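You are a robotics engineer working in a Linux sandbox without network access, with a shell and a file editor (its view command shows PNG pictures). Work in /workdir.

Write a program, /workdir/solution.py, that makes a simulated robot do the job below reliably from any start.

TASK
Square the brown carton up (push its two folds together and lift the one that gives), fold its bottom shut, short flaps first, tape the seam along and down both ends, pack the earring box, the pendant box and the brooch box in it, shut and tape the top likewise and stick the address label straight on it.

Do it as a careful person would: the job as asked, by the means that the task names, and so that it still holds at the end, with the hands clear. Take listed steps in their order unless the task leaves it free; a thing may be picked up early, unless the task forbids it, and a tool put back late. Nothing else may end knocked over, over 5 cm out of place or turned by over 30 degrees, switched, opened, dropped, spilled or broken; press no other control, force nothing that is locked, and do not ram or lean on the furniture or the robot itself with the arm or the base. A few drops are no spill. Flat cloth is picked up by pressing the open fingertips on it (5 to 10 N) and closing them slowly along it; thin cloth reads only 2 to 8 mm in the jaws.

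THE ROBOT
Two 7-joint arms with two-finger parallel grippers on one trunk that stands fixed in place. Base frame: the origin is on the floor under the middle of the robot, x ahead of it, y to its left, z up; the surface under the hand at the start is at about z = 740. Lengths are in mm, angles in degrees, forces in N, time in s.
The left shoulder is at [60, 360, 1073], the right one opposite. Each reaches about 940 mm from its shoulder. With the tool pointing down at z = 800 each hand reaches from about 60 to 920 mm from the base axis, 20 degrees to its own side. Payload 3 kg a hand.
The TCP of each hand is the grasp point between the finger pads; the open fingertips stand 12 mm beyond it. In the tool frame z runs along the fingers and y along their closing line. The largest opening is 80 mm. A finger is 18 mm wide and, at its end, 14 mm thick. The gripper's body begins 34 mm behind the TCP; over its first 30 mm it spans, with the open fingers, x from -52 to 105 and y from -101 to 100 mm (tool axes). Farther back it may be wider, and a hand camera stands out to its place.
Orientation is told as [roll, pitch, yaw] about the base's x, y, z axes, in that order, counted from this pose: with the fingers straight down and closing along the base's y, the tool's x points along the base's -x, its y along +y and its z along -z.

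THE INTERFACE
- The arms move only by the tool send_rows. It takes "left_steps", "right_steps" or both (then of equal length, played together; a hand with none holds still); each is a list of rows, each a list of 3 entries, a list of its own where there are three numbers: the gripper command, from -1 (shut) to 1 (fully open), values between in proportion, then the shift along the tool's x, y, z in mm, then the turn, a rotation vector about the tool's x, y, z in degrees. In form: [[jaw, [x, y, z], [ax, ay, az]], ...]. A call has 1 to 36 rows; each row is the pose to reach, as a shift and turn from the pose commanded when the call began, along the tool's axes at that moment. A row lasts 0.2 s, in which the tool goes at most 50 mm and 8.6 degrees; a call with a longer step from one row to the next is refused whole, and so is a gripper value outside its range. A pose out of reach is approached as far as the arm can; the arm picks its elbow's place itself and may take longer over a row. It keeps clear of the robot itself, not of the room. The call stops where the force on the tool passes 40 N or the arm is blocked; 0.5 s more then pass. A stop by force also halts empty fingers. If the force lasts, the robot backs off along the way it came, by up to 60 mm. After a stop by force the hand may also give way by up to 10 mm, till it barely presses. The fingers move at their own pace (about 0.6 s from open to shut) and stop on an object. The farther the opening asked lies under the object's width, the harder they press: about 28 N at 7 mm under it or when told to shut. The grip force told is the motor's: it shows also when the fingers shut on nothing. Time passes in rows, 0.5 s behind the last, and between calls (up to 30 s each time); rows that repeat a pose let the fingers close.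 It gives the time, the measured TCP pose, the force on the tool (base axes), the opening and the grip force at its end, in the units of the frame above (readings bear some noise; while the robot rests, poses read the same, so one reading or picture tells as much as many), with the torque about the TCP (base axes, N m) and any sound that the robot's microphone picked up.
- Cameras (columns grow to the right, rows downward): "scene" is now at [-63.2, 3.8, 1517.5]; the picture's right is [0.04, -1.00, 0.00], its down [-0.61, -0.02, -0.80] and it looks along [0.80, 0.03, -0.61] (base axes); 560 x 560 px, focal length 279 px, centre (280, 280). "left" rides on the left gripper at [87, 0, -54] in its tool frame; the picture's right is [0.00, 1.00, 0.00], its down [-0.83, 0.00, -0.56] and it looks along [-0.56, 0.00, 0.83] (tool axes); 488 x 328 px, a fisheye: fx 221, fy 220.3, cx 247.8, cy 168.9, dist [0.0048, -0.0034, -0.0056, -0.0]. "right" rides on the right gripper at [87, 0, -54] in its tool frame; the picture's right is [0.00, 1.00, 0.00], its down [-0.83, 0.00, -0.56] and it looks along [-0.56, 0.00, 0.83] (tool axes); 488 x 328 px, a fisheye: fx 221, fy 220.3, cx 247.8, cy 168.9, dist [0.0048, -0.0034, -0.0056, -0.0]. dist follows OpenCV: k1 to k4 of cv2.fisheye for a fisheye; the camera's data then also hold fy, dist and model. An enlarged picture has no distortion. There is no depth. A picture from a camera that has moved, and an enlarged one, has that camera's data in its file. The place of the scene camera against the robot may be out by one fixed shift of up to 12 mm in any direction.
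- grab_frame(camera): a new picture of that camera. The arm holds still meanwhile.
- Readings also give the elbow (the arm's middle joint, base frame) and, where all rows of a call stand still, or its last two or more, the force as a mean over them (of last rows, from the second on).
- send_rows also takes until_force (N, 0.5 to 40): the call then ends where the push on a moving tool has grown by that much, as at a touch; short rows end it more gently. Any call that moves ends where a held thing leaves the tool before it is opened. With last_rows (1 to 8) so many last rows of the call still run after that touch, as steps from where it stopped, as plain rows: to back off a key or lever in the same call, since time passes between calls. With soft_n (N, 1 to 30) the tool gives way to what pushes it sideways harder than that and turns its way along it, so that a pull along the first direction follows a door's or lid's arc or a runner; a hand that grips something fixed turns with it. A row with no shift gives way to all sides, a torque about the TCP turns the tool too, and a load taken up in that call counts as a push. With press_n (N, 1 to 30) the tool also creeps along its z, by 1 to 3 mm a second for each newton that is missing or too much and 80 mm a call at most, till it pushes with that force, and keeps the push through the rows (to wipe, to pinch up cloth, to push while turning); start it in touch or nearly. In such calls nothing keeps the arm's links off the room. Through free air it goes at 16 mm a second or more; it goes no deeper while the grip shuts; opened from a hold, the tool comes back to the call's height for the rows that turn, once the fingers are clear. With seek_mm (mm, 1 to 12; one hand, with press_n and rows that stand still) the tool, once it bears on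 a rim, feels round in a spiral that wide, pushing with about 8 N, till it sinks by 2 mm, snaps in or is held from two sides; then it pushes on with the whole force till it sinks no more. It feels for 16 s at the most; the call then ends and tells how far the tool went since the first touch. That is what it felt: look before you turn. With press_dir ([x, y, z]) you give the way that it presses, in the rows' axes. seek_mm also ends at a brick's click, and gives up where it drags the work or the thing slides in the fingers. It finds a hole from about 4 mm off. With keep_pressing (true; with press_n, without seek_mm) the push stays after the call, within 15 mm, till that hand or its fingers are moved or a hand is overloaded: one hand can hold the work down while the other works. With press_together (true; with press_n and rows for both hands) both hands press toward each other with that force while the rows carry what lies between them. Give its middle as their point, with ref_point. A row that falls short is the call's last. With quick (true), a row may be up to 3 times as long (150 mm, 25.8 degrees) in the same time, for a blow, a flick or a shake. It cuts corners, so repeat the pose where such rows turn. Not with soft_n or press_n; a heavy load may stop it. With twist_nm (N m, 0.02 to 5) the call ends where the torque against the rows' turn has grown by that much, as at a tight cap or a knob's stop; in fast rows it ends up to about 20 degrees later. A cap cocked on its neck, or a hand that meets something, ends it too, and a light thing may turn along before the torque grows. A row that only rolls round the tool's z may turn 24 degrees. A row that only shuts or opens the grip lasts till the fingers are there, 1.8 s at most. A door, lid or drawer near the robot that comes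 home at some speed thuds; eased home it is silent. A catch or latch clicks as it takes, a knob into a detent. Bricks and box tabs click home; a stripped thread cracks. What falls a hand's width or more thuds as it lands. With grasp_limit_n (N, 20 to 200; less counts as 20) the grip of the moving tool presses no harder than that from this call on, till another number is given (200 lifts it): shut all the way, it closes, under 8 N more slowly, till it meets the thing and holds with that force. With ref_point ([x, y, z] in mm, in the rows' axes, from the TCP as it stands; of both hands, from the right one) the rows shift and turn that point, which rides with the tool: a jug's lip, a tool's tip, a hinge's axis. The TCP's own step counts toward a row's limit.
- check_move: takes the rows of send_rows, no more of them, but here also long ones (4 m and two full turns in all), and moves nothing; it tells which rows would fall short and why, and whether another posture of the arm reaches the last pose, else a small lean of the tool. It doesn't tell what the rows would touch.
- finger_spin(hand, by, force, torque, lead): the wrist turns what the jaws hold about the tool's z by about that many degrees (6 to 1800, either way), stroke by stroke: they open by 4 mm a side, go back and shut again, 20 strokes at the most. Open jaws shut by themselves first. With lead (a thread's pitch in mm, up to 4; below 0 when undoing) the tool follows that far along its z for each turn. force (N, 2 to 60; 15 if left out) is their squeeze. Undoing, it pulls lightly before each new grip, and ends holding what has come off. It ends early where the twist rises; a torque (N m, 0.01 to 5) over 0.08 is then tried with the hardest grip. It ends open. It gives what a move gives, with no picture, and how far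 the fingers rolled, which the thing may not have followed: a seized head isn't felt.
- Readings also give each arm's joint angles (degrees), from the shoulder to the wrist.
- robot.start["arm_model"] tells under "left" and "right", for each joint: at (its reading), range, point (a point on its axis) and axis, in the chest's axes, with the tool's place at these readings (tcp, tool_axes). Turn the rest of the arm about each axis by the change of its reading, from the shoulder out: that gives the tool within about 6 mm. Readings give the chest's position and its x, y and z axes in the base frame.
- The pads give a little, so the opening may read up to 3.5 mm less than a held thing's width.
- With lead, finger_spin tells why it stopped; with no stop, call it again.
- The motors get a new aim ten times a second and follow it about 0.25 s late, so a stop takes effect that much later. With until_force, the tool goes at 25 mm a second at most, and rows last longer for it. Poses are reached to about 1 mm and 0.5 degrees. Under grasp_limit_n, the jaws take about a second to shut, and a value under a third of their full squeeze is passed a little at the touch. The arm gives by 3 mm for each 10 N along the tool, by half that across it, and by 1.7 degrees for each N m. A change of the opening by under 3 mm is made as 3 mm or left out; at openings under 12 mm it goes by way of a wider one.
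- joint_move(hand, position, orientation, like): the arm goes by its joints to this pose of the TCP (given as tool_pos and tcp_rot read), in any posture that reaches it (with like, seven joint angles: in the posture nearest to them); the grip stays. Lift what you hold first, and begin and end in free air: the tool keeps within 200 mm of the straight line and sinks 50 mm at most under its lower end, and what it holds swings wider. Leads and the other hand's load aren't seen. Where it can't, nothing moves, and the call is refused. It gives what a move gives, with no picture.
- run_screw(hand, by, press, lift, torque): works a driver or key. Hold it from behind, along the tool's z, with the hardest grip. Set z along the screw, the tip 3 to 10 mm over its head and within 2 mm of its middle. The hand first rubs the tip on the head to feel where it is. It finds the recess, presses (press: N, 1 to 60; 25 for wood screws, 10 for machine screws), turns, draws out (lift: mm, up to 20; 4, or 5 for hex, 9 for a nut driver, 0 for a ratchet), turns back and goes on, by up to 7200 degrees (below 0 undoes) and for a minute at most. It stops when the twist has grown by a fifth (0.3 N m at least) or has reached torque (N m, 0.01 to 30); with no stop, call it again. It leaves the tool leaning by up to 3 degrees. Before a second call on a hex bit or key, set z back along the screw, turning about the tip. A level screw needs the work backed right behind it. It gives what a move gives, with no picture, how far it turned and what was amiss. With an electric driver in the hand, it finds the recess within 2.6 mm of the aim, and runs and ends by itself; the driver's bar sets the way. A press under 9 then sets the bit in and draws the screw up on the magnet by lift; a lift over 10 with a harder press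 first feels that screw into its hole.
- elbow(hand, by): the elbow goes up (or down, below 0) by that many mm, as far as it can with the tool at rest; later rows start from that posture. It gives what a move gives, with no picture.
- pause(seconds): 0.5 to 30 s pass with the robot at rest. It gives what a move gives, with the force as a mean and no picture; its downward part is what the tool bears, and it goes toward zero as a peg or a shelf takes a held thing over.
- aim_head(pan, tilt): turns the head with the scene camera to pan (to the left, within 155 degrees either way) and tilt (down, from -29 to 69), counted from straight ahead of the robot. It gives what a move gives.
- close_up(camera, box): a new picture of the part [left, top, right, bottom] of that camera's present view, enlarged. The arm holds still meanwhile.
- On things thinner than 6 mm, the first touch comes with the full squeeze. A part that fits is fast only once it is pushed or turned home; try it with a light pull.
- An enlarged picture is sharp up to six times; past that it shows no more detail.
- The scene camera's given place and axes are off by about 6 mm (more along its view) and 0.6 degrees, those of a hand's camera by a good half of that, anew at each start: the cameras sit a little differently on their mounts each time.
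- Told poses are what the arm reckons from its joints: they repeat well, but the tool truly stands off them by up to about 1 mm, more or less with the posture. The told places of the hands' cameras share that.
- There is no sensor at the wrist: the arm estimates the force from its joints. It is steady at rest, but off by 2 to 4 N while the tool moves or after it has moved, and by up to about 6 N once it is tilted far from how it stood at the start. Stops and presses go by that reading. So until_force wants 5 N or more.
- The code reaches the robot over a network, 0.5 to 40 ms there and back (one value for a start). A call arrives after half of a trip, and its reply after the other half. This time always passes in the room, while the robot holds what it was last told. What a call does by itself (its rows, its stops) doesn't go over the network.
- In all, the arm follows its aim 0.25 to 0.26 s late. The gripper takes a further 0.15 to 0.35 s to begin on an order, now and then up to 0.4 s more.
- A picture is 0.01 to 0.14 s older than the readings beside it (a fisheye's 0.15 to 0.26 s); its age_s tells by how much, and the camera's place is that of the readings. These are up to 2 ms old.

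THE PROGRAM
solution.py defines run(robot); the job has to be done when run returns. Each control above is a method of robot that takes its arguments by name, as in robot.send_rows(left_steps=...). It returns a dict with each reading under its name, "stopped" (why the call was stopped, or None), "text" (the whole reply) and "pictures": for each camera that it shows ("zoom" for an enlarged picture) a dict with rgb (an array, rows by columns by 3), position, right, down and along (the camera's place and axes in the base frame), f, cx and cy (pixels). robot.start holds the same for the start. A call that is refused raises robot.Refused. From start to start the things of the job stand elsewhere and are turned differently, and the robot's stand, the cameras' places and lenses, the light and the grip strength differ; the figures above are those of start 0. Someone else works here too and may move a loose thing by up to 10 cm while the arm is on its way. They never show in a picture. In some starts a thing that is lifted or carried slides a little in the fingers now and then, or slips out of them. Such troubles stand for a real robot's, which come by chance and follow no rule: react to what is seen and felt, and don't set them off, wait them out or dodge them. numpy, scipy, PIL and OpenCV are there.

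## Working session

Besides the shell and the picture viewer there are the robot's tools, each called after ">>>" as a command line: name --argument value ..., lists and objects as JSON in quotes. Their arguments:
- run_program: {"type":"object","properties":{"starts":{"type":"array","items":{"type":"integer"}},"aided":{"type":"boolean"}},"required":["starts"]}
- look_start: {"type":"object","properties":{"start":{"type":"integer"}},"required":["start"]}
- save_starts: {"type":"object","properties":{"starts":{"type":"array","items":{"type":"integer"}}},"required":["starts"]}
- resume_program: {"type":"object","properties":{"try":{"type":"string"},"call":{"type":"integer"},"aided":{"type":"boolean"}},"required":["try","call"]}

Start 0 reads:
t: 0.0
left_tool_pos: [504.7, 227.9, 1013.6]
left_tcp_rot: [0.0, 0.0, 0.0]
left_contact_force: [0.0, 0.0, 0.0]
left_ft_torque: [0.0, 0.0, 0.0]
left_grip_width: 79.9
left_gripper_force: 0.1
left_joint angles: [10.3, -10.2, 6.2, 139.2, 1.4, 50.9, 15.5]
left_elbow: [83.1, 347.0, 1399.1]
right_tool_pos: [570.3, -337.8, 1070.6]
right_tcp_rot: [0.0, 0.0, 0.0]
right_contact_force: [0.0, 0.0, 0.0]
right_ft_torque: [0.0, 0.0, 0.0]
right_grip_width: 79.9
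right_gripper_force: 0.0
right_joint angles: [2.5, -6.1, 0.0, 125.8, 0.0, 60.3, 2.5]
right_elbow: [108.1, -358.1, 1396.0]
chest position: [0.1, -0.2, 1073.0]
chest axes: [[1.0, 0.0, 0.0], [0.0, 1.0, 0.0], [0.0, 0.0, 1.0]]
head pan, tilt: [2.2, 37.3]
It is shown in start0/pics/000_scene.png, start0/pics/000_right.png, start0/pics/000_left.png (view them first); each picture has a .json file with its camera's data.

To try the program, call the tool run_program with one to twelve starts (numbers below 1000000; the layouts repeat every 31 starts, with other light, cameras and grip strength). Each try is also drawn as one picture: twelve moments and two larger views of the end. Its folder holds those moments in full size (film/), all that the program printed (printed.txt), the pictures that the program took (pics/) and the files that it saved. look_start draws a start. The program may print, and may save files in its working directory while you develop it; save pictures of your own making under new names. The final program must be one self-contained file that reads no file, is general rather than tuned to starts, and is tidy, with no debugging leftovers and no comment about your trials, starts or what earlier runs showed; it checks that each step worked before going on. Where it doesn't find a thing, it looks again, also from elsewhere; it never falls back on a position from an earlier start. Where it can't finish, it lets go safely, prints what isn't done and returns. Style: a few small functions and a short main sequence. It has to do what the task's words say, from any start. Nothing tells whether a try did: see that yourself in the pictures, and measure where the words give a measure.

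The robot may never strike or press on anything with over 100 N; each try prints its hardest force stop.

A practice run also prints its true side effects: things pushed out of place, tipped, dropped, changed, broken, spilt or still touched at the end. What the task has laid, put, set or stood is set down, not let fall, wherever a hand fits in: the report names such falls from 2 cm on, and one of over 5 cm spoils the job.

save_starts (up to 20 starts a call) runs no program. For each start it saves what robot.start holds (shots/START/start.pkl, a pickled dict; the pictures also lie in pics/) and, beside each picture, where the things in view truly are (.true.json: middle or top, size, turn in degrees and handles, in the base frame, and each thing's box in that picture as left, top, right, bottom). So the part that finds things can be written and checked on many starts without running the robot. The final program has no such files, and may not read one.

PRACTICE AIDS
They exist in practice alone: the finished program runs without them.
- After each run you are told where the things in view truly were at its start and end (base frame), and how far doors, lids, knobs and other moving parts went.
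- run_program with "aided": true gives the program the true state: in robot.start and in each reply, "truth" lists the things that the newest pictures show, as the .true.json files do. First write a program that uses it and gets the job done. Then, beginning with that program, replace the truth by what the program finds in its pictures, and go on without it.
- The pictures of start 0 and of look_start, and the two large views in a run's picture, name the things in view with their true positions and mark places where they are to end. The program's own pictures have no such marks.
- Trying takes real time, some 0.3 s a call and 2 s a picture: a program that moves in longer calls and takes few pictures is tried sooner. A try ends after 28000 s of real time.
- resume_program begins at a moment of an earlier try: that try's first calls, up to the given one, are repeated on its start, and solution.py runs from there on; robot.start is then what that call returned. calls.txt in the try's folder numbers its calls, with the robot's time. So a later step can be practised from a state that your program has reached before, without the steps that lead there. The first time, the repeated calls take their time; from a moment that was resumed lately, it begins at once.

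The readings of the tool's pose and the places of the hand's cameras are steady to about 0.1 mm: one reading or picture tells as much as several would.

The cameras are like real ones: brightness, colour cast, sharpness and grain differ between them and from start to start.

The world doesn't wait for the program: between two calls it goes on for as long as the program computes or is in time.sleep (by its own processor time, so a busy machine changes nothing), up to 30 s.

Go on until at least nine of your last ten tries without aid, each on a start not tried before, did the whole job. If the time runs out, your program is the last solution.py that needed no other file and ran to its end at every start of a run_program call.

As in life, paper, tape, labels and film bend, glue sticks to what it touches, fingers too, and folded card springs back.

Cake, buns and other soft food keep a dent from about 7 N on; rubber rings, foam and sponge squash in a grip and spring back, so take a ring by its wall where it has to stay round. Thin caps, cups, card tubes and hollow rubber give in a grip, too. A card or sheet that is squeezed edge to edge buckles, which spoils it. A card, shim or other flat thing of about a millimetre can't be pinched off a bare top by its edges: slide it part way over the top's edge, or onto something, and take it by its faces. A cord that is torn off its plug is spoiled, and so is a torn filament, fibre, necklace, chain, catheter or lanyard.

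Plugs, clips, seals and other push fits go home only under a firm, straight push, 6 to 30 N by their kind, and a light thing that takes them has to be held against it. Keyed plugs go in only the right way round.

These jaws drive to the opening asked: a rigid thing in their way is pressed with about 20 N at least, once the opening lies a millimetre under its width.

```bash
cd /workdir && ls -laR . | head -50 && cat start0/pics/*.json && nproc && free -g && python3 -c "import cv2, numpy, scipy; print(cv2.__version__, numpy.__version__, scipy.__version__)"
```

```text
.:
total 16
drwxr-xr-x  4 agent agent 4096 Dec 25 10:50 .
drwxr-xr-x 22 root  root  4096 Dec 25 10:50 ..
drwxr-xr-x  2 agent agent 4096 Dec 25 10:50 pics
drwxr-xr-x  3 agent agent 4096 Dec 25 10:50 start0

./pics:
total 8
drwxr-xr-x 2 agent agent 4096 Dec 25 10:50 .
drwxr-xr-x 4 agent agent 4096 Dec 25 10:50 ..

./start0:
total 12
drwxr-xr-x 3 agent agent 4096 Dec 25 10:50 .
drwxr-xr-x 4 agent agent 4096 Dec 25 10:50 ..
drwxr-xr-x 2 agent agent 4096 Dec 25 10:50 pics

./start0/pics:
total 904
drwxr-xr-x 2 agent agent   4096 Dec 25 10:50 .
drwxr-xr-x 3 agent agent   4096 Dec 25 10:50 ..
-rw-r--r-- 1 agent agent    269 Jan  1  1970 000_left.json
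-rw-r--r-- 1 agent agent 252615 Jan  1  1970 000_left.png
-rw-r--r-- 1 agent agent    269 Jan  1  1970 000_right.json
-rw-r--r-- 1 agent agent 238024 Jan  1  1970 000_right.png
-rw-r--r-- 1 agent agent    194 Jan  1  1970 000_scene.json
-rw-r--r-- 1 agent agent 405792 Jan  1  1970 000_scene.png
{"position": [418.3, 227.6, 1065.7], "right": [-0.001, 1.0, -0.0016], "down": [0.8257, 0.0017, 0.5641], "along": [0.5641, -0.0007, -0.8257], "f": 221.0, "cx": 247.8, "cy": 168.9, "fy": 220.3, "dist": [0.0048, -0.0034, -0.0056, -0.0], "model": "fisheye", "age_s": 0.195}{"position": [483.6, -337.5, 1124.0], "right": [-0.0009, 1.0, -0.0018], "down": [0.826, 0.0017, 0.5637], "along": [0.5637, -0.0009, -0.826], "f": 221.0, "cx": 247.8, "cy": 168.9, "fy": 220.3, "dist": [0.0048, -0.0034, -0.0056, -0.0], "model": "fisheye", "age_s": 0.199}{"position": [-63.2, 3.8, 1517.5], "right": [0.0381, -0.9993, 0.0], "down": [-0.6053, -0.0231, -0.7956], "along": [0.7951, 0.0303, -0.6058], "f": 279.4, "cx": 280.0, "cy": 280.0, "age_s": 0.034}2
               total        used        free      shared  buff/cache   available
Mem:               3           0           3           0           0           3
Swap:              0           0           0
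4.12.0 2.3.5 1.16.1
```

View /workdir/start0/pics/000_scene.png

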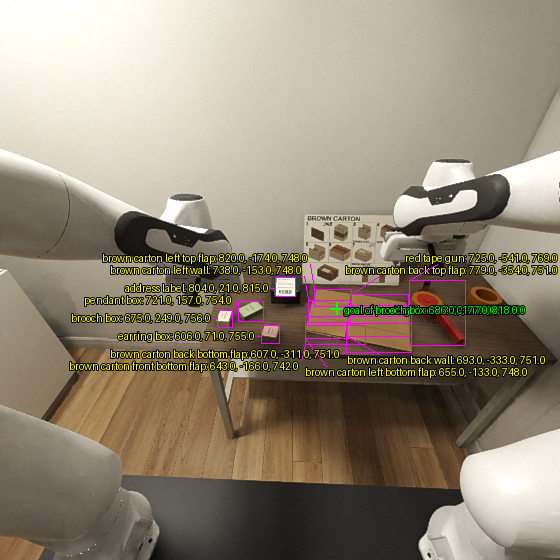

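View /workdir/start0/pics/000_left.png

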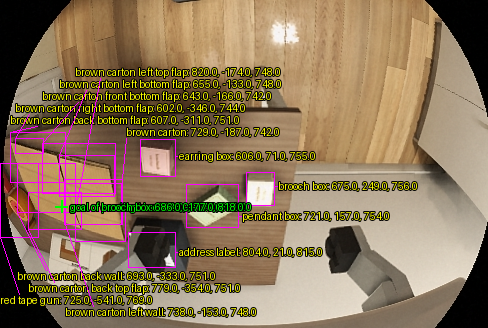

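View /workdir/start0/pics/000_right.png

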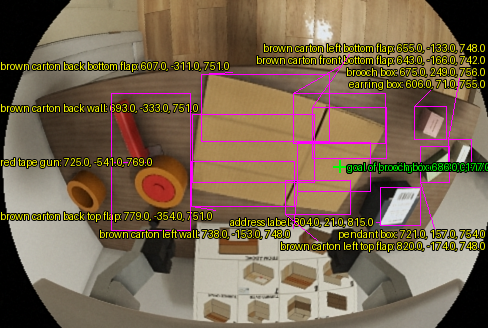

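>>> save_starts --starts '[0,1,2,3,4,5,6,7,8,9,10,11,12,13,14,15,16,17,18,19]'

```text
shots/0: start.pkl, pics/000_scene.true.json, pics/000_right.true.json, pics/000_left.true.json
shots/1: start.pkl, pics/000_scene.true.json, pics/000_right.true.json, pics/000_left.true.json
shots/2: start.pkl, pics/000_scene.true.json, pics/000_right.true.json, pics/000_left.true.json
shots/3: start.pkl, pics/000_scene.true.json, pics/000_right.true.json, pics/000_left.true.json
shots/4: start.pkl, pics/000_scene.true.json, pics/000_right.true.json, pics/000_left.true.json
shots/5: start.pkl, pics/000_scene.true.json, pics/000_right.true.json, pics/000_left.true.json
shots/6: start.pkl, pics/000_scene.true.json, pics/000_right.true.json, pics/000_left.true.json
shots/7: start.pkl, pics/000_scene.true.json, pics/000_right.true.json, pics/000_left.true.json
shots/8: start.pkl, pics/000_scene.true.json, pics/000_right.true.json, pics/000_left.true.json
shots/9: start.pkl, pics/000_scene.true.json, pics/000_right.true.json, pics/000_left.true.json
shots/10: start.pkl, pics/000_scene.true.json, pics/000_right.true.json, pics/000_left.true.json
shots/11: start.pkl, pics/000_scene.true.json, pics/000_right.true.json, pics/000_left.true.json
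shots/12: start.pkl, pics/000_scene.true.json, pics/000_right.true.json, pics/000_left.true.json
shots/13: start.pkl, pics/000_scene.true.json, pics/000_right.true.json, pics/000_left.true.json
shots/14: start.pkl, pics/000_scene.true.json, pics/000_right.true.json, pics/000_left.true.json
shots/15: start.pkl, pics/000_scene.true.json, pics/000_right.true.json, pics/000_left.true.json
shots/16: start.pkl, pics/000_scene.true.json, pics/000_right.true.json, pics/000_left.true.json
shots/17: start.pkl, pics/000_scene.true.json, pics/000_right.true.json, pics/000_left.true.json
shots/18: start.pkl, pics/000_scene.true.json, pics/000_right.true.json, pics/000_left.true.json
shots/19: start.pkl, pics/000_scene.true.json, pics/000_right.true.json, pics/000_left.true.json
```

>>> save_starts --starts '[20,21,22,23,24,25,26,27,28,29,30]'

```text
shots/20: start.pkl, pics/000_scene.true.json, pics/000_right.true.json, pics/000_left.true.json
shots/21: start.pkl, pics/000_scene.true.json, pics/000_right.true.json, pics/000_left.true.json
shots/22: start.pkl, pics/000_scene.true.json, pics/000_right.true.json, pics/000_left.true.json
shots/23: start.pkl, pics/000_scene.true.json, pics/000_right.true.json, pics/000_left.true.json
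shots/24: start.pkl, pics/000_scene.true.json, pics/000_right.true.json, pics/000_left.true.json
shots/25: start.pkl, pics/000_scene.true.json, pics/000_right.true.json, pics/000_left.true.json
shots/26: start.pkl, pics/000_scene.true.json, pics/000_right.true.json, pics/000_left.true.json
shots/27: start.pkl, pics/000_scene.true.json, pics/000_right.true.json, pics/000_left.true.json
shots/28: start.pkl, pics/000_scene.true.json, pics/000_right.true.json, pics/000_left.true.json
shots/29: start.pkl, pics/000_scene.true.json, pics/000_right.true.json, pics/000_left.true.json
shots/30: start.pkl, pics/000_scene.true.json, pics/000_right.true.json, pics/000_left.true.json
```

```bash
cd /workdir && python3 -c "
import json,pickle
d=json.load(open('shots/0/pics/000_scene.true.json'))
print(type(d))
for t in (d if isinstance(d,list) else d.items()): print(t)
s=pickle.load(open('shots/0/start.pkl','rb'))
for k,v in s.items():
    if k!='pictures': print(k,v)
print({k:list(v.keys()) for k,v in s['pictures'].items()})
"; ls shots/0/pics
```

```text
<class 'dict'>
('time_s', 0.0)
('things', [{'name': 'brown carton', 'centre': [729.0, -187.0, 742.0], 'size': [220.0, 101.0, 4.0], 'yaw': -104.0, 'tilt': 0, 'foot_top_z': [740.0, 743.0]}, {'name': 'earring box', 'centre': [606.0, 71.0, 755.0], 'size': [52.0, 52.0, 30.0], 'yaw': -10.0, 'tilt': 0, 'foot_top_z': [740.0, 770.0], 'box': [261, 325, 279, 343]}, {'name': 'brown carton inside', 'top': [686.0, -177.0, 818.0], 'size': [208.0, 138.0], 'yaw': -104.0}, {'name': 'pendant box', 'centre': [721.0, 157.0, 754.0], 'size': [52.0, 85.0, 28.0], 'yaw': -142.0, 'tilt': 0, 'foot_top_z': [740.0, 768.0], 'box': [238, 301, 263, 321]}, {'name': 'brooch box', 'centre': [675.0, 249.0, 756.0], 'size': [56.0, 45.0, 32.0], 'yaw': 178.0, 'tilt': 0, 'foot_top_z':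 [740.0, 772.0], 'box': [217, 310, 232, 327]}, {'name': 'address label', 'centre': [804.0, 21.0, 815.0], 'size': [76.0, 114.0, 0.0], 'yaw': -90.0, 'tilt': 0, 'foot_top_z': [814.0, 816.0], 'box': [275, 277, 295, 296]}, {'name': 'brown carton back bottom flap', 'centre': [607.0, -311.0, 751.0], 'handles': [[569.0, -339.0, 751.0]], 'moves': 'turns', 'axis': [-0.24, -0.97, 0.0], 'pivot': [644.0, -321.0, 751.0], 'now': 0.0, 'shut_open': [90.0, 0.0], 'box': [346, 323, 411, 352]}, {'name': 'brown carton right bottom flap', 'centre': [602.0, -346.0, 744.0], 'handles': [[579.0, -316.0, 744.0]], 'moves': 'turns', 'axis': [0.24, 0.97, -0.03], 'pivot': [639.0, -356.0, 744.0], 'now': -0.0, 'shut_open': [90.0, 0.0]}, {'name': 'brown carton back wall', 'centre': [693.0, -333.0, 751.0], 'moves': 'turns', 'axis': [-0.97, 0.24, 0.0], 'pivot': [666.0, -440.0, 749.0], 'now': 178.0, 'shut_open': [90.0, 0.0], 'box': [347, 305, 411, 336]}, {'name': 'brown carton front bottom flap', 'centre': [643.0, -166.0, 742.0], 'handles': [[623.0, -124.0, 742.0]], 'moves': 'turns', 'axis': [0.24, 0.97, 0.0], 'pivot': [680.0, -175.0, 742.0], 'now': 0.0, 'shut_open': [90.0, 0.0], 'box': [305, 325, 365, 344]}, {'name': 'brown carton back top flap', 'centre': [779.0, -354.0, 751.0], 'handles': [[808.0, -361.0, 751.0]], 'moves': 'turns', 'axis': [0.24, 0.97, 0.0], 'pivot': [742.0, -345.0, 751.0], 'now': 0.0, 'shut_open': [90.0, 0.0], 'box': [351, 294, 408, 316]}, {'name': 'brown carton left bottom flap', 'centre': [655.0, -133.0, 748.0], 'handles': [[620.0, -149.0, 749.0]], 'moves': 'turns', 'axis': [-0.24, -0.97, 0.03], 'pivot': [692.0, -142.0, 748.0], 'now': 0.0, 'shut_open': [90.0, 0.0], 'box': [305, 316, 347, 338]}, {'name': 'red tape gun', 'centre': [725.0, -541.0, 769.0], 'size': [307.0, 125.0, 58.0], 'yaw':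 8.0, 'tilt': 0, 'foot_top_z': [740.0, 798.0], 'handles': [[635.0, -571.0, 769.0]], 'box': [409, 280, 465, 345]}, {'name': 'brown carton left wall', 'centre': [738.0, -153.0, 748.0], 'moves': 'turns', 'axis': [-0.97, 0.24, 0.0], 'pivot': [719.0, -226.0, 749.0], 'now': 2.0, 'shut_open': [90.0, 0.0], 'box': [308, 300, 350, 322]}, {'name': 'brown carton left top flap', 'centre': [820.0, -174.0, 748.0], 'handles': [[849.0, -181.0, 748.0]], 'moves': 'turns', 'axis': [0.24, 0.97, -0.03], 'pivot': [783.0, -165.0, 748.0], 'now': 0.0, 'shut_open': [90.0, 0.0], 'box': [314, 289, 351, 306]}])
stopped None
text t: 0.0
left_tool_pos: [504.7, 227.9, 1013.6]
left_tcp_rot: [0.0, 0.0, 0.0]
left_contact_force: [0.0, 0.0, 0.0]
left_ft_torque: [0.0, 0.0, 0.0]
left_grip_width: 79.9
left_gripper_force: 0.1
left_joint angles: [10.3, -10.2, 6.2, 139.2, 1.4, 50.9, 15.5]
left_elbow: [83.1, 347.0, 1399.1]
right_tool_pos: [570.3, -337.8, 1070.6]
right_tcp_rot: [0.0, 0.0, 0.0]
right_contact_force: [0.0, 0.0, 0.0]
right_ft_torque: [0.0, 0.0, 0.0]
right_grip_width: 79.9
right_gripper_force: 0.0
right_joint angles: [2.5, -6.1, 0.0, 125.8, 0.0, 60.3, 2.5]
right_elbow: [108.1, -358.1, 1396.0]
chest position: [0.1, -0.2, 1073.0]
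chest axes: [[1.0, 0.0, 0.0], [0.0, 1.0, 0.0], [0.0, 0.0, 1.0]]
head pan, tilt: [2.2, 37.3]
t 0.0
left_tool_pos [504.7, 227.9, 1013.6]
left_tcp_rot [0.0, 0.0, 0.0]
left_contact_force [0.0, 0.0, 0.0]
left_ft_torque [0.0, 0.0, 0.0]
left_grip_width 79.9
left_gripper_force 0.1
left_joint angles [10.3, -10.2, 6.2, 139.2, 1.4, 50.9, 15.5]
left_elbow [83.1, 347.0, 1399.1]
right_tool_pos [570.3, -337.8, 1070.6]
right_tcp_rot [0.0, 0.0, 0.0]
right_contact_force [0.0, 0.0, 0.0]
right_ft_torque [0.0, 0.0, 0.0]
right_grip_width 79.9
right_gripper_force 0.0
right_joint angles [2.5, -6.1, 0.0, 125.8, 0.0, 60.3, 2.5]
right_elbow [108.1, -358.1, 1396.0]
chest position [0.1, -0.2, 1073.0]
chest axes [[1.0, 0.0, 0.0], [0.0, 1.0, 0.0], [0.0, 0.0, 1.0]]
head pan, tilt [2.2, 37.3]
arm_model {'left': {'at': [10.27, -10.19, 6.19, 139.21, 1.4, 50.91, 15.47], 'range': [[-164.0, 164.0], [-99.0, 99.0], [-164.0, 164.0], [6.0, 174.0], [-164.0, 164.0], [-33.0, 179.0], [-209.0, 119.0]], 'point': [[60.0, 360.0, 0.0], [60.0, 360.0, 0.0], [5.0, 370.0, 311.0], [82.8, 346.8, 325.5], [419.7, 251.5, 147.6], [419.7, 251.5, 147.6], [504.6, 228.0, 40.6]], 'axis': [[0.0, 0.0, -1.0], [0.1783, 0.984, 0.0], [0.1741, -0.0316, -0.9842], [0.2817, 0.9593, 0.0191], [-0.7483, 0.2072, 0.6302], [0.2669, 0.9637, 0.0001], [-0.0003, 0.0, 1.0]], 'slides': [False, False, False, False, False, False, False], 'tcp': [504.6, 228.0, -59.4], 'tool_axes': [[-1.0, 0.0002, -0.0003], [0.0002, 1.0, 0.0], [0.0003, 0.0, -1.0]]}, 'right': {'at': [2.48, -6.11, 0.02, 125.79, 0.0, 60.32, 2.52], 'range': [[-164.0, 164.0], [-99.0, 99.0], [-164.0, 164.0], [6.0, 174.0], [-164.0, 164.0], [-33.0, 179.0], [-209.0, 119.0]], 'point': [[60.0, -360.0, 0.0], [60.0, -360.0, 0.0], [26.4, -361.5, 314.2], [108.3, -357.9, 323.0], [482.4, -341.5, 204.5], [482.4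, -341.5, 204.5], [570.4, -337.7, 97.6]], 'axis': [[0.0, 0.0, 1.0], [-0.0433, 0.9991, 0.0], [-0.1064, -0.0046, 0.9943], [-0.0437, 0.999, 0.0], [0.868, 0.0379, -0.4951], [-0.0437, 0.999, -0.0001], [0.0001, -0.0001, -1.0]], 'slides': [False, False, False, False, False, False, False], 'tcp': [570.4, -337.7, -2.4], 'tool_axes': [[-1.0, 0.0003, -0.0001], [0.0003, 1.0, -0.0001], [0.0001, -0.0001, -1.0]]}}
{'scene': ['position', 'right', 'down', 'along', 'f', 'cx', 'cy', 'age_s', 'rgb'], 'right': ['position', 'right', 'down', 'along', 'f', 'cx', 'cy', 'fy', 'dist', 'model', 'age_s', 'rgb'], 'left': ['position', 'right', 'down', 'along', 'f', 'cx', 'cy', 'fy', 'dist', 'model', 'age_s', 'rgb']}
000_left.json
000_left.png
000_left.true.json
000_right.json
000_right.png
000_right.true.json
000_scene.json
000_scene.png
000_scene.true.json
```

```bash
cd /workdir && cat > summ.py <<'E'
import json
for s in range(31):
    T={}
    for c in ('scene','left','right'):
        for t in json.load(open(f'shots/{s}/pics/000_{c}.true.json'))['things']:
            T[t['name']]=t
    out=[]
    for n in ['brown carton','brown carton inside','red tape gun','address label','earring box','pendant box','brooch box']:
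        t=T.get(n)
        if t: out.append(f"{n.split()[-1] if 'box' not in n else n[:3]} {[int(x) for x in t.get('centre',t.get('top'))]} {[int(x) for x in t['size']]} {t['yaw']:.0f}")
    print(s,' | '.join(out), [n for n in T if 'carton' not in n and n not in ['red tape gun','address label','earring box','pendant box','brooch box']])
E
python3 summ.py
python3 -c "
from PIL import Image
W=Image.new('RGB',(6*330,6*220))
for s in range(31):
    im=Image.open(f'shots/{s}/pics/000_scene.png').crop((115,180,555,440)).resize((330,220))
    W.paste(im,((s%6)*330,(s//6)*220))
W.save('all.png')"
```

```text
0 carton [729, -187, 742] [220, 101, 4] -104 | inside [686, -177, 818] [208, 138] -104 | gun [725, -541, 769] [307, 125, 58] 8 | label [804, 21, 815] [76, 114, 0] -90 | ear [606, 71, 755] [52, 52, 30] -10 | pen [721, 157, 754] [52, 85, 28] -142 | bro [675, 249, 756] [56, 45, 32] 178 []
1 carton [710, -149, 742] [220, 101, 4] -64 | inside [670, -168, 818] [208, 138] -64 | gun [766, -484, 769] [307, 125, 58] 10 | label [908, 179, 815] [76, 114, 0] -92 | ear [796, 85, 755] [52, 52, 30] 18 | pen [756, 248, 754] [52, 85, 28] 52 | bro [674, 118, 756] [56, 45, 32] 171 []
2 carton [668, -182, 742] [220, 101, 4] -97 | inside [624, -177, 818] [208, 138] -97 | label [852, 97, 815] [76, 114, 0] -94 | ear [690, -5, 755] [52, 52, 30] 87 | pen [674, 206, 754] [52, 85, 28] 101 | bro [812, -20, 756] [56, 45, 32] -153 ['label feeder']
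3 carton [680, -186, 742] [220, 101, 4] -74 | inside [637, -198, 818] [208, 138] -74 | label [879, 11, 815] [76, 114, 0] -98 | ear [620, 41, 755] [52, 52, 30] 161 | pen [681, 157, 754] [52, 85, 28] 137 | bro [705, -12, 756] [56, 45, 32] 13 []
4 carton [715, -120, 742] [220, 101, 4] -90 | inside [670, -120, 818] [208, 138] -90 | label [840, 135, 815] [76, 114, 0] -90 | ear [723, 204, 755] [52, 52, 30] 68 | pen [587, 212, 754] [52, 85, 28] 167 | bro [691, 111, 756] [56, 45, 32] 172 ['label feeder']
5 carton [715, -270, 742] [220, 101, 4] -90 | inside [670, -270, 818] [208, 138] -90 | label [840, -15, 815] [76, 114, 0] -90 | ear [597, -24, 755] [52, 52, 30] 143 | pen [698, 119, 754] [52, 85, 28] -50 | bro [749, -40, 756] [56, 45, 32] 151 ['label feeder']
6 carton [730, -254, 742] [220, 101, 4] -99 | inside [686, -247, 818] [208, 138] -99 | gun [749, -621, 769] [307, 125, 58] 10 | label [840, 35, 815] [76, 114, 0] -90 | ear [653, 165, 755] [52, 52, 30] -102 | pen [860, -89, 754] [52, 85, 28] -171 | bro [732, 80, 756] [56, 45, 32] -1 ['label feeder']
7 carton [715, -220, 742] [220, 101, 4] -90 | inside [670, -220, 818] [208, 138] -90 | label [840, 35, 815] [76, 114, 0] -90 | ear [597, 0, 755] [52, 52, 30] -44 | pen [584, 166, 754] [52, 85, 28] -99 | bro [735, 62, 756] [56, 45, 32] -167 ['label feeder']
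8 carton [743, -186, 742] [220, 101, 4] -96 | inside [699, -181, 818] [208, 138] -96 | label [869, 86, 815] [76, 114, 0] -76 | ear [611, 24, 755] [52, 52, 30] 179 | pen [630, 181, 754] [52, 85, 28] 76 | bro [747, 81, 756] [56, 45, 32] 140 ['label feeder']
9 inside [699, -141, 818] [208, 138] -114 | label [747, 199, 815] [76, 114, 0] -79 | ear [632, 47, 755] [52, 52, 30] -144 | pen [631, 229, 754] [52, 85, 28] -140 | bro [729, 51, 756] [56, 45, 32] -166 ['label feeder']
10 carton [685, -142, 742] [220, 101, 4] -77 | inside [642, -152, 818] [208, 138] -77 | label [894, 125, 815] [76, 114, 0] -110 | ear [770, 171, 755] [52, 52, 30] -7 | pen [646, 234, 754] [52, 85, 28] -28 | bro [732, 32, 756] [56, 45, 32] -172 []
11 carton [668, -186, 742] [220, 101, 4] -97 | inside [624, -181, 818] [208, 138] -97 | gun [755, -617, 769] [307, 125, 58] -1 | label [772, 64, 815] [76, 114, 0] -87 | ear [620, 12, 755] [52, 52, 30] -56 | pen [629, 164, 754] [52, 85, 28] -16 | bro [713, 211, 756] [56, 45, 32] -84 ['label feeder']
12 carton [714, -146, 742] [220, 101, 4] -79 | inside [670, -155, 818] [208, 138] -79 | label [882, 154, 815] [76, 114, 0] -108 | ear [784, 292, 755] [52, 52, 30] -101 | pen [772, 144, 754] [52, 85, 28] 150 | bro [685, 35, 756] [56, 45, 32] -64 ['label feeder']
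13 carton [715, -120, 742] [220, 101, 4] -90 | inside [670, -120, 818] [208, 138] -90 | gun [749, -521, 769] [307, 125, 58] 10 | label [840, 135, 815] [76, 114, 0] -90 | ear [730, 163, 755] [52, 52, 30] 152 | pen [567, 192, 754] [52, 85, 28] 3 | bro [584, 65, 756] [56, 45, 32] -54 ['label feeder']
14 carton [683, -167, 742] [220, 101, 4] -65 | inside [642, -186, 818] [208, 138] -65 | label [827, 145, 815] [76, 114, 0] -107 | ear [678, 63, 755] [52, 52, 30] 5 | pen [831, 13, 754] [52, 85, 28] -101 | bro [623, 157, 756] [56, 45, 32] -129 ['label feeder']
15 carton [673, -141, 742] [220, 101, 4] -82 | inside [629, -148, 818] [208, 138] -82 | label [895, 163, 815] [76, 114, 0] -112 | ear [674, 140, 755] [52, 52, 30] -143 | pen [776, 242, 754] [52, 85, 28] 165 | bro [786, 50, 756] [56, 45, 32] -171 ['label feeder']
16 carton [672, -306, 742] [220, 101, 4] -87 | inside [628, -308, 818] [208, 138] -87 | label [858, -4, 815] [76, 114, 0] -89 | ear [702, 27, 755] [52, 52, 30] -179 | pen [624, -46, 754] [52, 85, 28] 7 | bro [757, -133, 756] [56, 45, 32] -164 ['label feeder']
17 carton [691, -157, 742] [220, 101, 4] -94 | inside [646, -154, 818] [208, 138] -94 | gun [777, -512, 769] [307, 125, 58] 8 | label [812, 129, 815] [76, 114, 0] -77 | ear [645, 122, 755] [52, 52, 30] 70 | pen [607, 253, 754] [52, 85, 28] -72 | bro [717, 11, 756] [56, 45, 32] -74 ['label feeder']
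18 carton [730, -295, 742] [220, 101, 4] -95 | inside [686, -292, 818] [208, 138] -95 | label [856, 11, 815] [76, 114, 0] -83 | ear [663, -113, 755] [52, 52, 30] -16 | pen [736, 106, 754] [52, 85, 28] 92 | bro [608, 17, 756] [56, 45, 32] 22 []
19 carton [667, -108, 742] [220, 101, 4] -96 | inside [623, -103, 818] [208, 138] -96 | gun [760, -494, 769] [307, 125, 58] 13 | label [801, 240, 815] [76, 114, 0] -79 | ear [712, 117, 755] [52, 52, 30] -134 | pen [626, 237, 754] [52, 85, 28] -95 | bro [585, 345, 756] [56, 45, 32] -108 []
20 carton [650, -164, 742] [220, 101, 4] -91 | inside [605, -164, 818] [208, 138] -91 | label [841, 148, 815] [76, 114, 0] -83 | ear [621, 175, 755] [52, 52, 30] 40 | pen [736, 119, 754] [52, 85, 28] -112 | bro [718, 1, 756] [56, 45, 32] -144 ['label feeder']
21 carton [643, -160, 742] [220, 101, 4] -92 | inside [598, -158, 818] [208, 138] -92 | label [873, 54, 815] [76, 114, 0] -94 | ear [590, 136, 755] [52, 52, 30] 4 | pen [768, 72, 754] [52, 85, 28] -57 | bro [768, 191, 756] [56, 45, 32] -169 ['label feeder']
22 inside [670, -270, 818] [208, 138] -90 | label [840, -15, 815] [76, 114, 0] -90 | ear [738, 62, 755] [52, 52, 30] -22 | pen [629, -19, 754] [52, 85, 28] -85 | bro [609, -111, 756] [56, 45, 32] -82 []
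23 carton [705, -203, 742] [220, 101, 4] -77 | inside [661, -213, 818] [208, 138] -77 | label [838, 142, 815] [76, 114, 0] -83 | ear [758, -5, 755] [52, 52, 30] 154 | pen [696, 188, 754] [52, 85, 28] -93 | bro [877, -12, 756] [56, 45, 32] 0 ['label feeder']
24 carton [705, -98, 742] [220, 101, 4] -88 | inside [661, -99, 818] [208, 138] -88 | label [840, 135, 815] [76, 114, 0] -90 | ear [574, 87, 755] [52, 52, 30] -161 | pen [704, 83, 754] [52, 85, 28] 175 | bro [719, 265, 756] [56, 45, 32] 83 ['label feeder']
25 carton [698, -102, 742] [220, 101, 4] -77 | inside [654, -111, 818] [208, 138] -77 | gun [767, -522, 769] [307, 125, 58] 7 | label [828, 275, 815] [76, 114, 0] -69 | ear [682, 225, 755] [52, 52, 30] -7 | pen [688, 338, 754] [52, 85, 28] -88 | bro [841, 82, 756] [56, 45, 32] 75 ['label feeder']
26 carton [715, -172, 742] [220, 101, 4] -94 | inside [670, -169, 818] [208, 138] -94 | label [828, 80, 815] [76, 114, 0] -65 | ear [612, 18, 755] [52, 52, 30] 151 | pen [660, 134, 754] [52, 85, 28] -44 | bro [713, 36, 756] [56, 45, 32] -88 ['label feeder']
27 carton [690, -201, 742] [220, 101, 4] -103 | inside [646, -191, 818] [208, 138] -103 | label [852, 137, 815] [76, 114, 0] -72 | ear [601, 147, 755] [52, 52, 30] -131 | pen [709, 145, 754] [52, 85, 28] 38 | bro [700, 30, 756] [56, 45, 32] -31 ['label feeder']
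28 carton [679, -154, 742] [220, 101, 4] -84 | inside [635, -159, 818] [208, 138] -84 | label [828, 102, 815] [76, 114, 0] -75 | ear [618, 64, 755] [52, 52, 30] -135 | pen [713, 58, 754] [52, 85, 28] -2 | bro [658, 216, 756] [56, 45, 32] -20 ['label feeder']
29 carton [650, -111, 742] [220, 101, 4] -82 | inside [606, -117, 818] [208, 138] -82 | label [857, 222, 815] [76, 114, 0] -80 | ear [672, 292, 755] [52, 52, 30] -49 | pen [829, 68, 754] [52, 85, 28] 56 | bro [632, 69, 756] [56, 45, 32] 122 []
30 carton [715, -170, 742] [220, 101, 4] -90 | inside [670, -170, 818] [208, 138] -90 | label [840, 85, 815] [76, 114, 0] -90 | ear [615, 4, 755] [52, 52, 30] -58 | pen [643, 169, 754] [52, 85, 28] 24 | bro [782, 193, 756] [56, 45, 32] -168 ['label feeder']
```

View /workdir/all.png

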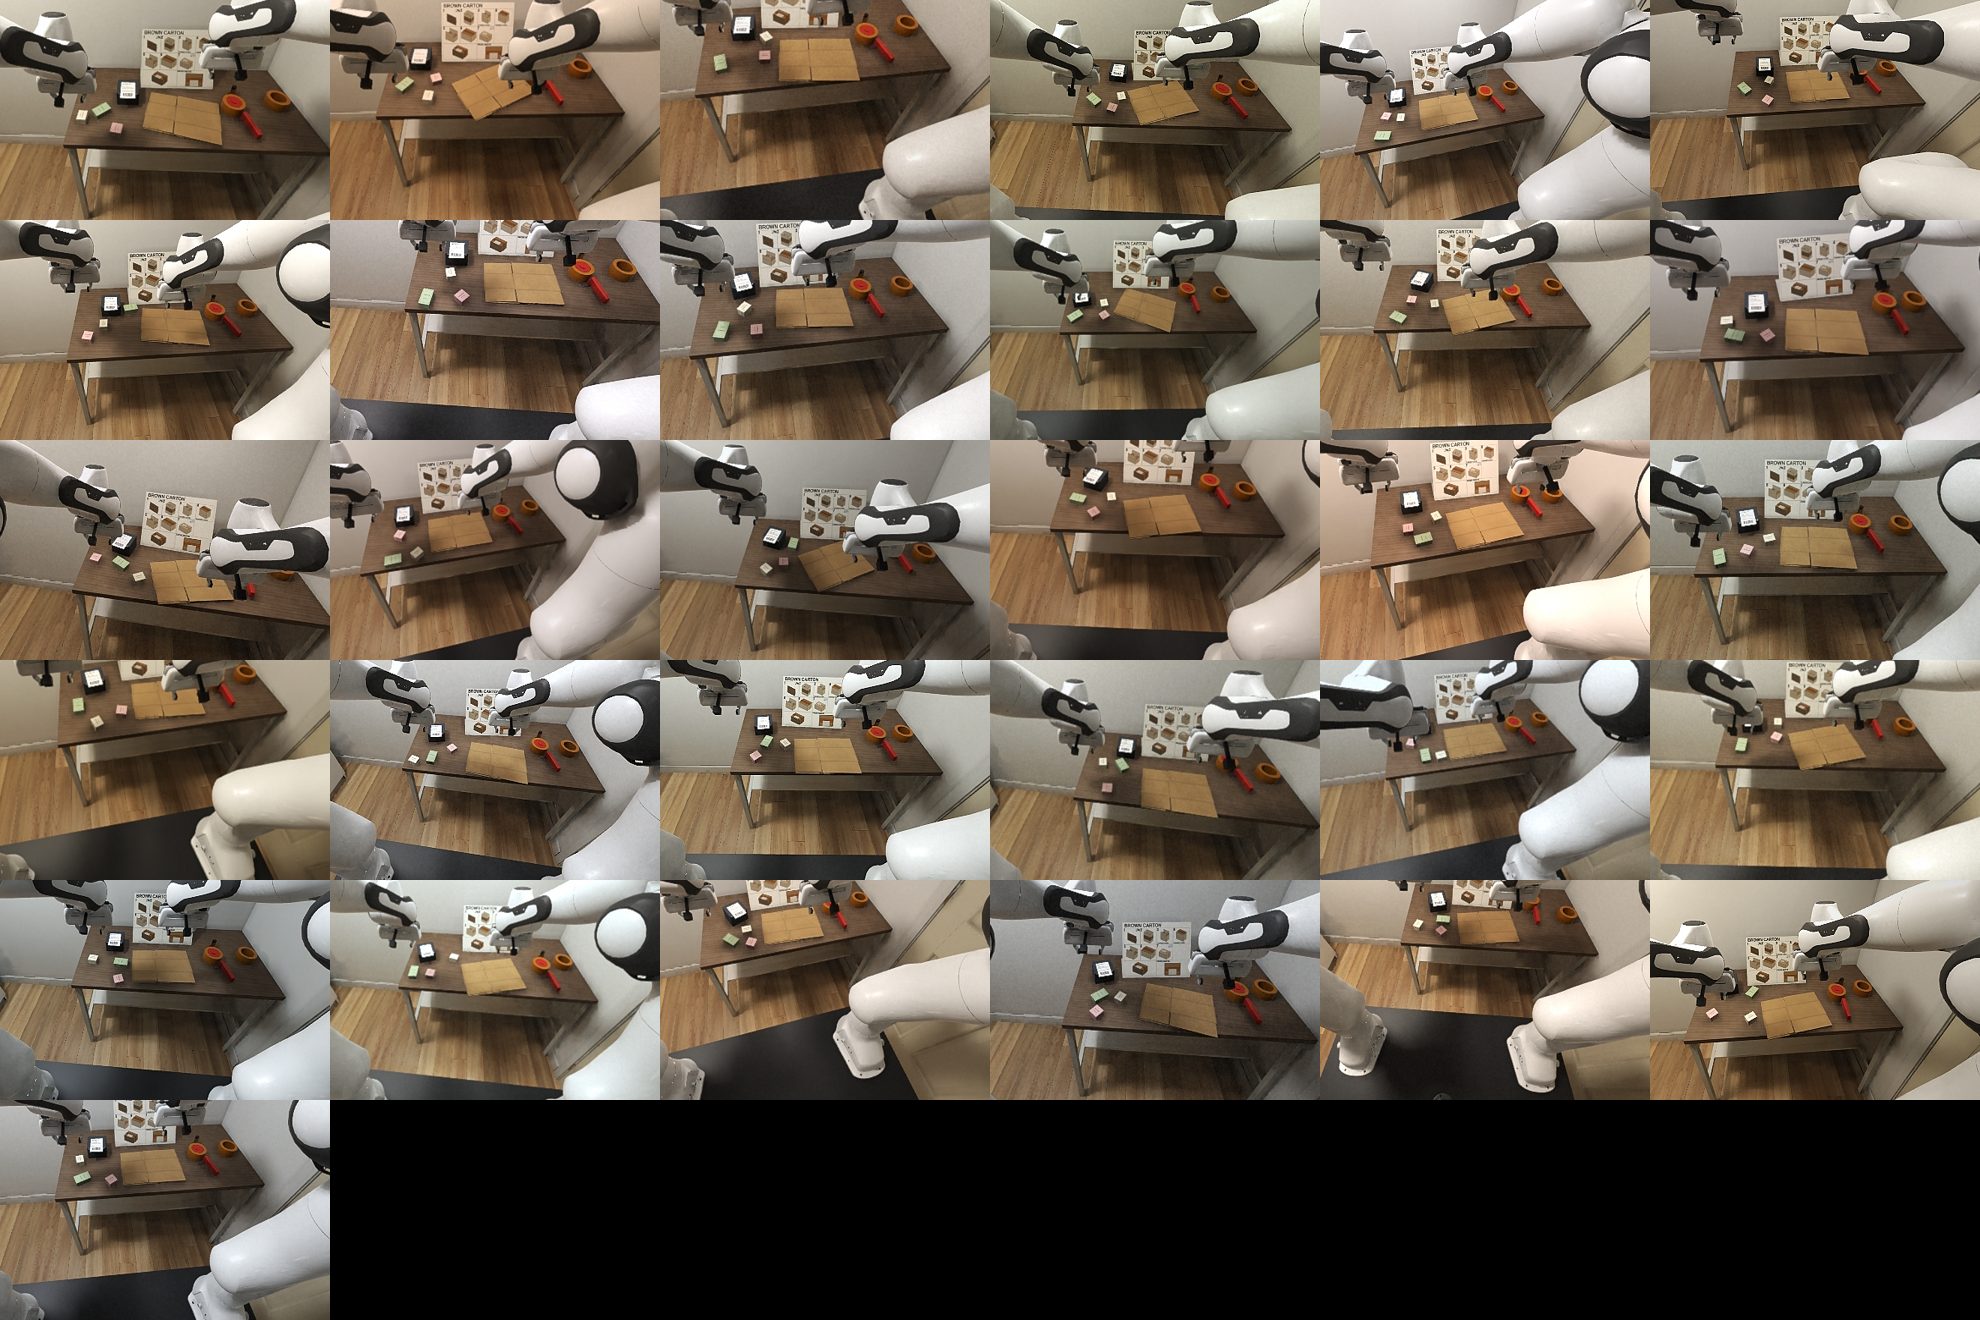

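```bash
cd /workdir && cat > solution.py <<'E'
import numpy as np
from PIL import Image
def run(robot):
    r=robot.send_rows(left_steps=[[1,[0,20*i,0],[0,0,0]] for i in range(1,8)], right_steps=[[1,[20*i,-10*i,-20*i],[0,0,0]] for i in range(1,8)])
    print(r['text']); print(r.keys(), r['pictures'].keys())
    for i,b in enumerate([[300,205,400,305],[300,210,350,260],[345,210,395,260],[300,245,350,295],[345,245,395,295],[405,270,485,350],[260,265,310,315],[295,270,415,390]]):
        r=robot.close_up(camera='scene',box=b)
        print({k:(v if k!='rgb' else v.shape) for k,v in r['pictures']['zoom'].items()})
    print(r['text'], r.keys())
E
```

```text
(no output)
```

>>> run_program --starts '[0]' --aided true

```text
start 0: the program ran to its end; ended at 3 s after 9 calls; force stops 0; side effects: none; picture: runs/003_start0/film.png
truly, at the start (base frame, mm): brown carton middle [729.0, -187.0, 742.0], turned -104.0 degrees; earring box middle [606.0, 71.0, 755.0], turned -10.0 degrees; brown carton inside top [686.0, -177.0, 818.0], turned -104.0 degrees; pendant box middle [721.0, 157.0, 754.0], turned -142.0 degrees; brooch box middle [675.0, 249.0, 756.0], turned 178.0 degrees; address label middle [804.0, 21.0, 815.0], turned -90.0 degrees; brown carton back bottom flap middle [607.0, -311.0, 751.0], turned to 0.0 degrees (shut 90.0, open 0.0); brown carton right bottom flap middle [602.0, -346.0, 744.0], turned to -0.0 degrees (shut 90.0, open 0.0); brown carton back wall middle [693.0, -333.0, 751.0], turned to 178.0 degrees (shut 90.0, open 0.0); brown carton front bottom flap middle [643.0, -166.0, 742.0], turned to 0.0 degrees (shut 90.0, open 0.0); brown carton back top flap middle [779.0, -354.0, 751.0], turned to 0.0 degrees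 (shut 90.0, open 0.0); brown carton left bottom flap middle [655.0, -133.0, 748.0], turned to 0.0 degrees (shut 90.0, open 0.0); red tape gun middle [725.0, -541.0, 769.0], turned 8.0 degrees; brown carton left wall middle [738.0, -153.0, 748.0], turned to 2.0 degrees (shut 90.0, open 0.0); brown carton left top flap middle [820.0, -174.0, 748.0], turned to 0.0 degrees (shut 90.0, open 0.0)
truly, at the end (base frame, mm): brown carton middle [729.0, -187.0, 742.0], turned -104.0 degrees; earring box middle [606.0, 71.0, 755.0], turned -10.0 degrees; brown carton inside top [686.0, -177.0, 818.0], turned -104.0 degrees; pendant box middle [721.0, 157.0, 754.0], turned -142.0 degrees; brooch box middle [675.0, 249.0, 756.0], turned 178.0 degrees; address label middle [804.0, 21.0, 815.0], turned -90.0 degrees
truly, parts that move: brown carton back bottom flap turns from 90 (shut) to 0 (open) degrees: 0 at the start, 0 to 0 on the way, 0 at the end; brown carton right bottom flap turns from 90 (shut) to 0 (open) degrees: -0 at the start, -0 to -0 on the way, -0 at the end; brown carton back wall turns from 90 (shut) to 0 (open) degrees: 178 at the start, 178 to 178 on the way, 178 at the end; brown carton front bottom flap turns from 90 (shut) to 0 (open) degrees: 0 at the start, 0 to 0 on the way, 0 at the end; brown carton back top flap turns from 90 (shut) to 0 (open) degrees: 0 at the start, 0 to 0 on the way, 0 at the end; brown carton left bottom flap turns from 90 (shut) to 0 (open) degrees: 0 at the start, 0 to 0 on the way, 0 at the end; brown carton left wall turns from 90 (shut) to 0 (open) degrees: 2 at the start, 2 to 2 on the way, 2 at the end; brown carton left top flap turns from 90 (shut) to 0 (open) degrees: 0 at the start, 0 to 0 on the way, 0 at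 the end
_force', 'right_ft_torque', 'right_grip_width', 'right_gripper_force', 'right_joint angles', 'right_elbow', "left joints allow a turn about the tool's z of", "right joints allow a turn about the tool's z of", 'chest position', 'chest axes', 'head pan, tilt', 'truth', 'pictures']) dict_keys([])
{'position': array([ -63.2,    3.8, 1517.5]), 'right': array([ 0.038 , -0.9993,  0.    ]), 'down': array([-0.6053, -0.023 , -0.7957]), 'along': array([ 0.7951,  0.0303, -0.6057]), 'f': 1564.4, 'cx': -112.0, 'cy': 420.0, 'age_s': 0.027, 'rgb': (560, 560, 3)}
{'position': array([ -63.3,    3.8, 1517.5]), 'right': array([ 0.038 , -0.9993,  0.    ]), 'down': array([-0.6053, -0.023 , -0.7957]), 'along': array([ 0.7951,  0.0303, -0.6057]), 'f': 3128.9, 'cx': -224.0, 'cy': 784.0, 'age_s': 0.024, 'rgb': (560, 560, 3)}
{'position': array([ -63.3,    3.8, 1517.5]), 'right': array([ 0.038 , -0.9993,  0.    ]), 'down': array([-0.6053, -0.023 , -0.7957]), 'along': array([ 0.7951,  0.0303, -0.6057]), 'f': 3128.9, 'cx': -728.0, 'cy': 784.0, 'age_s': 0.044, 'rgb': (560, 560, 3)}
{'position': array([ -63.3,    3.8, 1517.5]), 'right': array([ 0.038 , -0.9993,  0.    ]), 'down': array([-0.6053, -0.023 , -0.7957]), 'along': array([ 0.7951,  0.0303, -0.6057]), 'f': 3128.9, 'cx': -224.0, 'cy': 392.0, 'age_s': 0.03, 'rgb': (560, 560, 3)}
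{'position': array([ -63.2,    3.8, 1517.5]), 'right': array([ 0.038 , -0.9993,  0.    ]), 'down': array([-0.6053, -0.023 , -0.7957]), 'along': array([ 0.7951,  0.0303, -0.6057]), 'f': 3128.9, 'cx': -728.0, 'cy': 392.0, 'age_s': 0.027, 'rgb': (560, 560, 3)}
{'position': array([ -63.2,    3.8, 1517.5]), 'right': array([ 0.0381, -0.9993,  0.    ]), 'down': array([-0.6053, -0.023 , -0.7956]), 'along': array([ 0.7951,  0.0303, -0.6058]), 'f': 1955.5, 'cx': -875.0, 'cy': 70.0, 'age_s': 0.047, 'rgb': (560, 560, 3)}
{'position': array([ -63.1,    3.8, 1517.5]), 'right': array([ 0.0381, -0.9993,  0.    ]), 'down': array([-0.6053, -0.023 , -0.7956]), 'along': array([ 0.7951,  0.0303, -0.6058]), 'f': 3128.9, 'cx': 224.0, 'cy': 168.0, 'age_s': 0.034, 'rgb': (560, 560, 3)}
{'position': array([ -63.1,    3.8, 1517.5]), 'right': array([ 0.0381, -0.9993,  0.    ]), 'down': array([-0.6054, -0.0231, -0.7956]), 'along': array([ 0.795 ,  0.0303, -0.6058]), 'f': 1303.7, 'cx': -70.0, 'cy': 46.7, 'age_s': 0.03, 'rgb': (560, 560, 3)}
4.67 times; it has an f, cx and cy of its own dict_keys(['stopped', 'text', '4.67 times; it has an f, cx and cy of its own', 'truth', 'pictures'])
```

```bash
cd /workdir && ls runs/003_start0 runs/003_start0/* && cat runs/003_start0/printed.txt | head -40; cat runs/003_start0/calls.txt
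cat > mont.py <<'E'
import sys
from PIL import Image
def mont(files,out,cols=3,w=None):
    ims=[Image.open(f).convert('RGB') for f in files]
    if w: ims=[i.resize((w,int(i.height*w/i.width)),Image.LANCZOS) for i in ims]
    W=max(i.width for i in ims);H=max(i.height for i in ims)
    rows=(len(ims)+cols-1)//cols
    M=Image.new('RGB',(W*min(cols,len(ims)),H*rows))
    for k,i in enumerate(ims): M.paste(i,((k%cols)*W,(k//cols)*H))
    M.save(out)
if __name__=='__main__':
    cols=int(sys.argv[1]); w=int(sys.argv[2]); mont(sys.argv[3:],'m.png',cols,w or None)
E
python3 mont.py 3 0 runs/003_start0/pics/*zoom*.png
```

```text
runs/003_start0/calls.txt
runs/003_start0/film.png
runs/003_start0/printed.txt
runs/003_start0/solution.py

runs/003_start0:
calls.txt
film
film.png
pics
printed.txt
solution.py

runs/003_start0/film:
00_0s.png
01_0s.png
02_0s.png
03_0s.png
04_0s.png
05_0s.png
06_3s.png
07_3s.png
08_3s.png
09_3s.png
10_3s.png
11_3s.png

runs/003_start0/pics:
000_left.json
000_left.png
000_right.json
000_right.png
000_scene.json
000_scene.png
002_zoom.json
002_zoom.png
003_zoom.json
003_zoom.png
004_zoom.json
004_zoom.png
005_zoom.json
005_zoom.png
006_zoom.json
006_zoom.png
007_zoom.json
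007_zoom.png
008_zoom.json
008_zoom.png
009_zoom.json
009_zoom.png
t: 2.7
left_tool_pos: [504.4, 367.8, 1013.1]
left_tcp_rot: [0.0, 0.0, 0.0]
left_contact_force: [-1.8, -1.0, 0.4]
left_ft_torque: [0.4, 0.01, -0.06]
left_grip_width: 79.9
left_gripper_force: 0.1
left_joint angles: [2.8, -13.4, -3.7, 142.7, -1.1, 50.7, -0.1]
left_elbow: [67.1, 365.0, 1399.1]
right_tool_pos: [431.0, -407.8, 1210.8]
right_tcp_rot: [0.0, 0.0, 0.0]
right_contact_force: [0.5, -0.6, -0.4]
right_ft_torque: [0.1, -0.13, -0.03]
right_grip_width: 79.9
right_gripper_force: 0.1
right_joint angles: [-1.2, -33.5, -4.6, 130.3, -2.6, 83.1, -4.7]
right_elbow: [-46.2, -364.2, 1382.0]
left joints allow a turn about the tool's z of: [250.0, -120.0]
right joints allow a turn about the tool's z of: [190.0, -270.0]
chest position: [0.1, -0.2, 1073.0]
chest axes: [[1.0, 0.0, 0.0], [0.0, 1.0, 0.0], [0.0, 0.0, 1.0]]
head pan, tilt: [2.2, 37.3]
dict_keys(['stopped', 'text', 't', 'left_tool_pos', 'left_tcp_rot', 'left_contact_force', 'left_ft_torque', 'left_grip_width', 'left_gripper_force', 'left_joint angles', 'left_elbow', 'right_tool_pos', 'right_tcp_rot', 'right_contact_force', 'right_ft_torque', 'right_grip_width', 'right_gripper_force', 'right_joint angles', 'right_elbow', "left joints allow a turn about the tool's z of", "right joints allow a turn about the tool's z of", 'chest position', 'chest axes', 'head pan, tilt', 'truth', 'pictures']) dict_keys([])
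{'position': array([ -63.2,    3.8, 1517.5]), 'right': array([ 0.038 , -0.9993,  0.    ]), 'down': array([-0.6053, -0.023 , -0.7957]), 'along': array([ 0.7951,  0.0303, -0.6057]), 'f': 1564.4, 'cx': -112.0, 'cy': 420.0, 'age_s': 0.027, 'rgb': (560, 560, 3)}
{'position': array([ -63.3,    3.8, 1517.5]), 'right': array([ 0.038 , -0.9993,  0.    ]), 'down': array([-0.6053, -0.023 , -0.7957]), 'along': array([ 0.7951,  0.0303, -0.6057]), 'f': 3128.9, 'cx': -224.0, 'cy': 784.0, 'age_s': 0.024, 'rgb': (560, 560, 3)}
{'position': array([ -63.3,    3.8, 1517.5]), 'right': array([ 0.038 , -0.9993,  0.    ]), 'down': array([-0.6053, -0.023 , -0.7957]), 'along': array([ 0.7951,  0.0303, -0.6057]), 'f': 3128.9, 'cx': -728.0, 'cy': 784.0, 'age_s': 0.044, 'rgb': (560, 560, 3)}
{'position': array([ -63.3,    3.8, 1517.5]), 'right': array([ 0.038 , -0.9993,  0.    ]), 'down': array([-0.6053, -0.023 , -0.7957]), 'along': array([ 0.7951,  0.0303, -0.6057]), 'f': 3128.9, 'cx': -224.0, 'cy': 392.0, 'age_s': 0.03, 'rgb': (560, 560, 3)}
{'position': array([ -63.2,    3.8, 1517.5]), 'right': array([ 0.038 , -0.9993,  0.    ]), 'down': array([-0.6053, -0.023 , -0.7957]), 'along': array([ 0.7951,  0.0303, -0.6057]), 'f': 3128.9, 'cx': -728.0, 'cy': 392.0, 'age_s': 0.027, 'rgb': (560, 560, 3)}
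{'position': array([ -63.2,    3.8, 1517.5]), 'right': array([ 0.0381, -0.9993,  0.    ]), 'down': array([-0.6053, -0.023 , -0.7956]), 'along': array([ 0.7951,  0.0303, -0.6058]), 'f': 1955.5, 'cx': -875.0, 'cy': 70.0, 'age_s': 0.047, 'rgb': (560, 560, 3)}
{'position': array([ -63.1,    3.8, 1517.5]), 'right': array([ 0.0381, -0.9993,  0.    ]), 'down': array([-0.6053, -0.023 , -0.7956]), 'along': array([ 0.7951,  0.0303, -0.6058]), 'f': 3128.9, 'cx': 224.0, 'cy': 168.0, 'age_s': 0.034, 'rgb': (560, 560, 3)}
{'position': array([ -63.1,    3.8, 1517.5]), 'right': array([ 0.0381, -0.9993,  0.    ]), 'down': array([-0.6054, -0.0231, -0.7956]), 'along': array([ 0.795 ,  0.0303, -0.6058]), 'f': 1303.7, 'cx': -70.0, 'cy': 46.7, 'age_s': 0.03, 'rgb': (560, 560, 3)}
4.67 times; it has an f, cx and cy of its own dict_keys(['stopped', 'text', '4.67 times; it has an f, cx and cy of its own', 'truth', 'pictures'])
1 2.7 s send_rows
2 2.7 s close_up
3 2.7 s close_up
4 2.7 s close_up
5 2.8 s close_up
6 2.8 s close_up
7 2.8 s close_up
8 2.8 s close_up
9 2.9 s close_up
```

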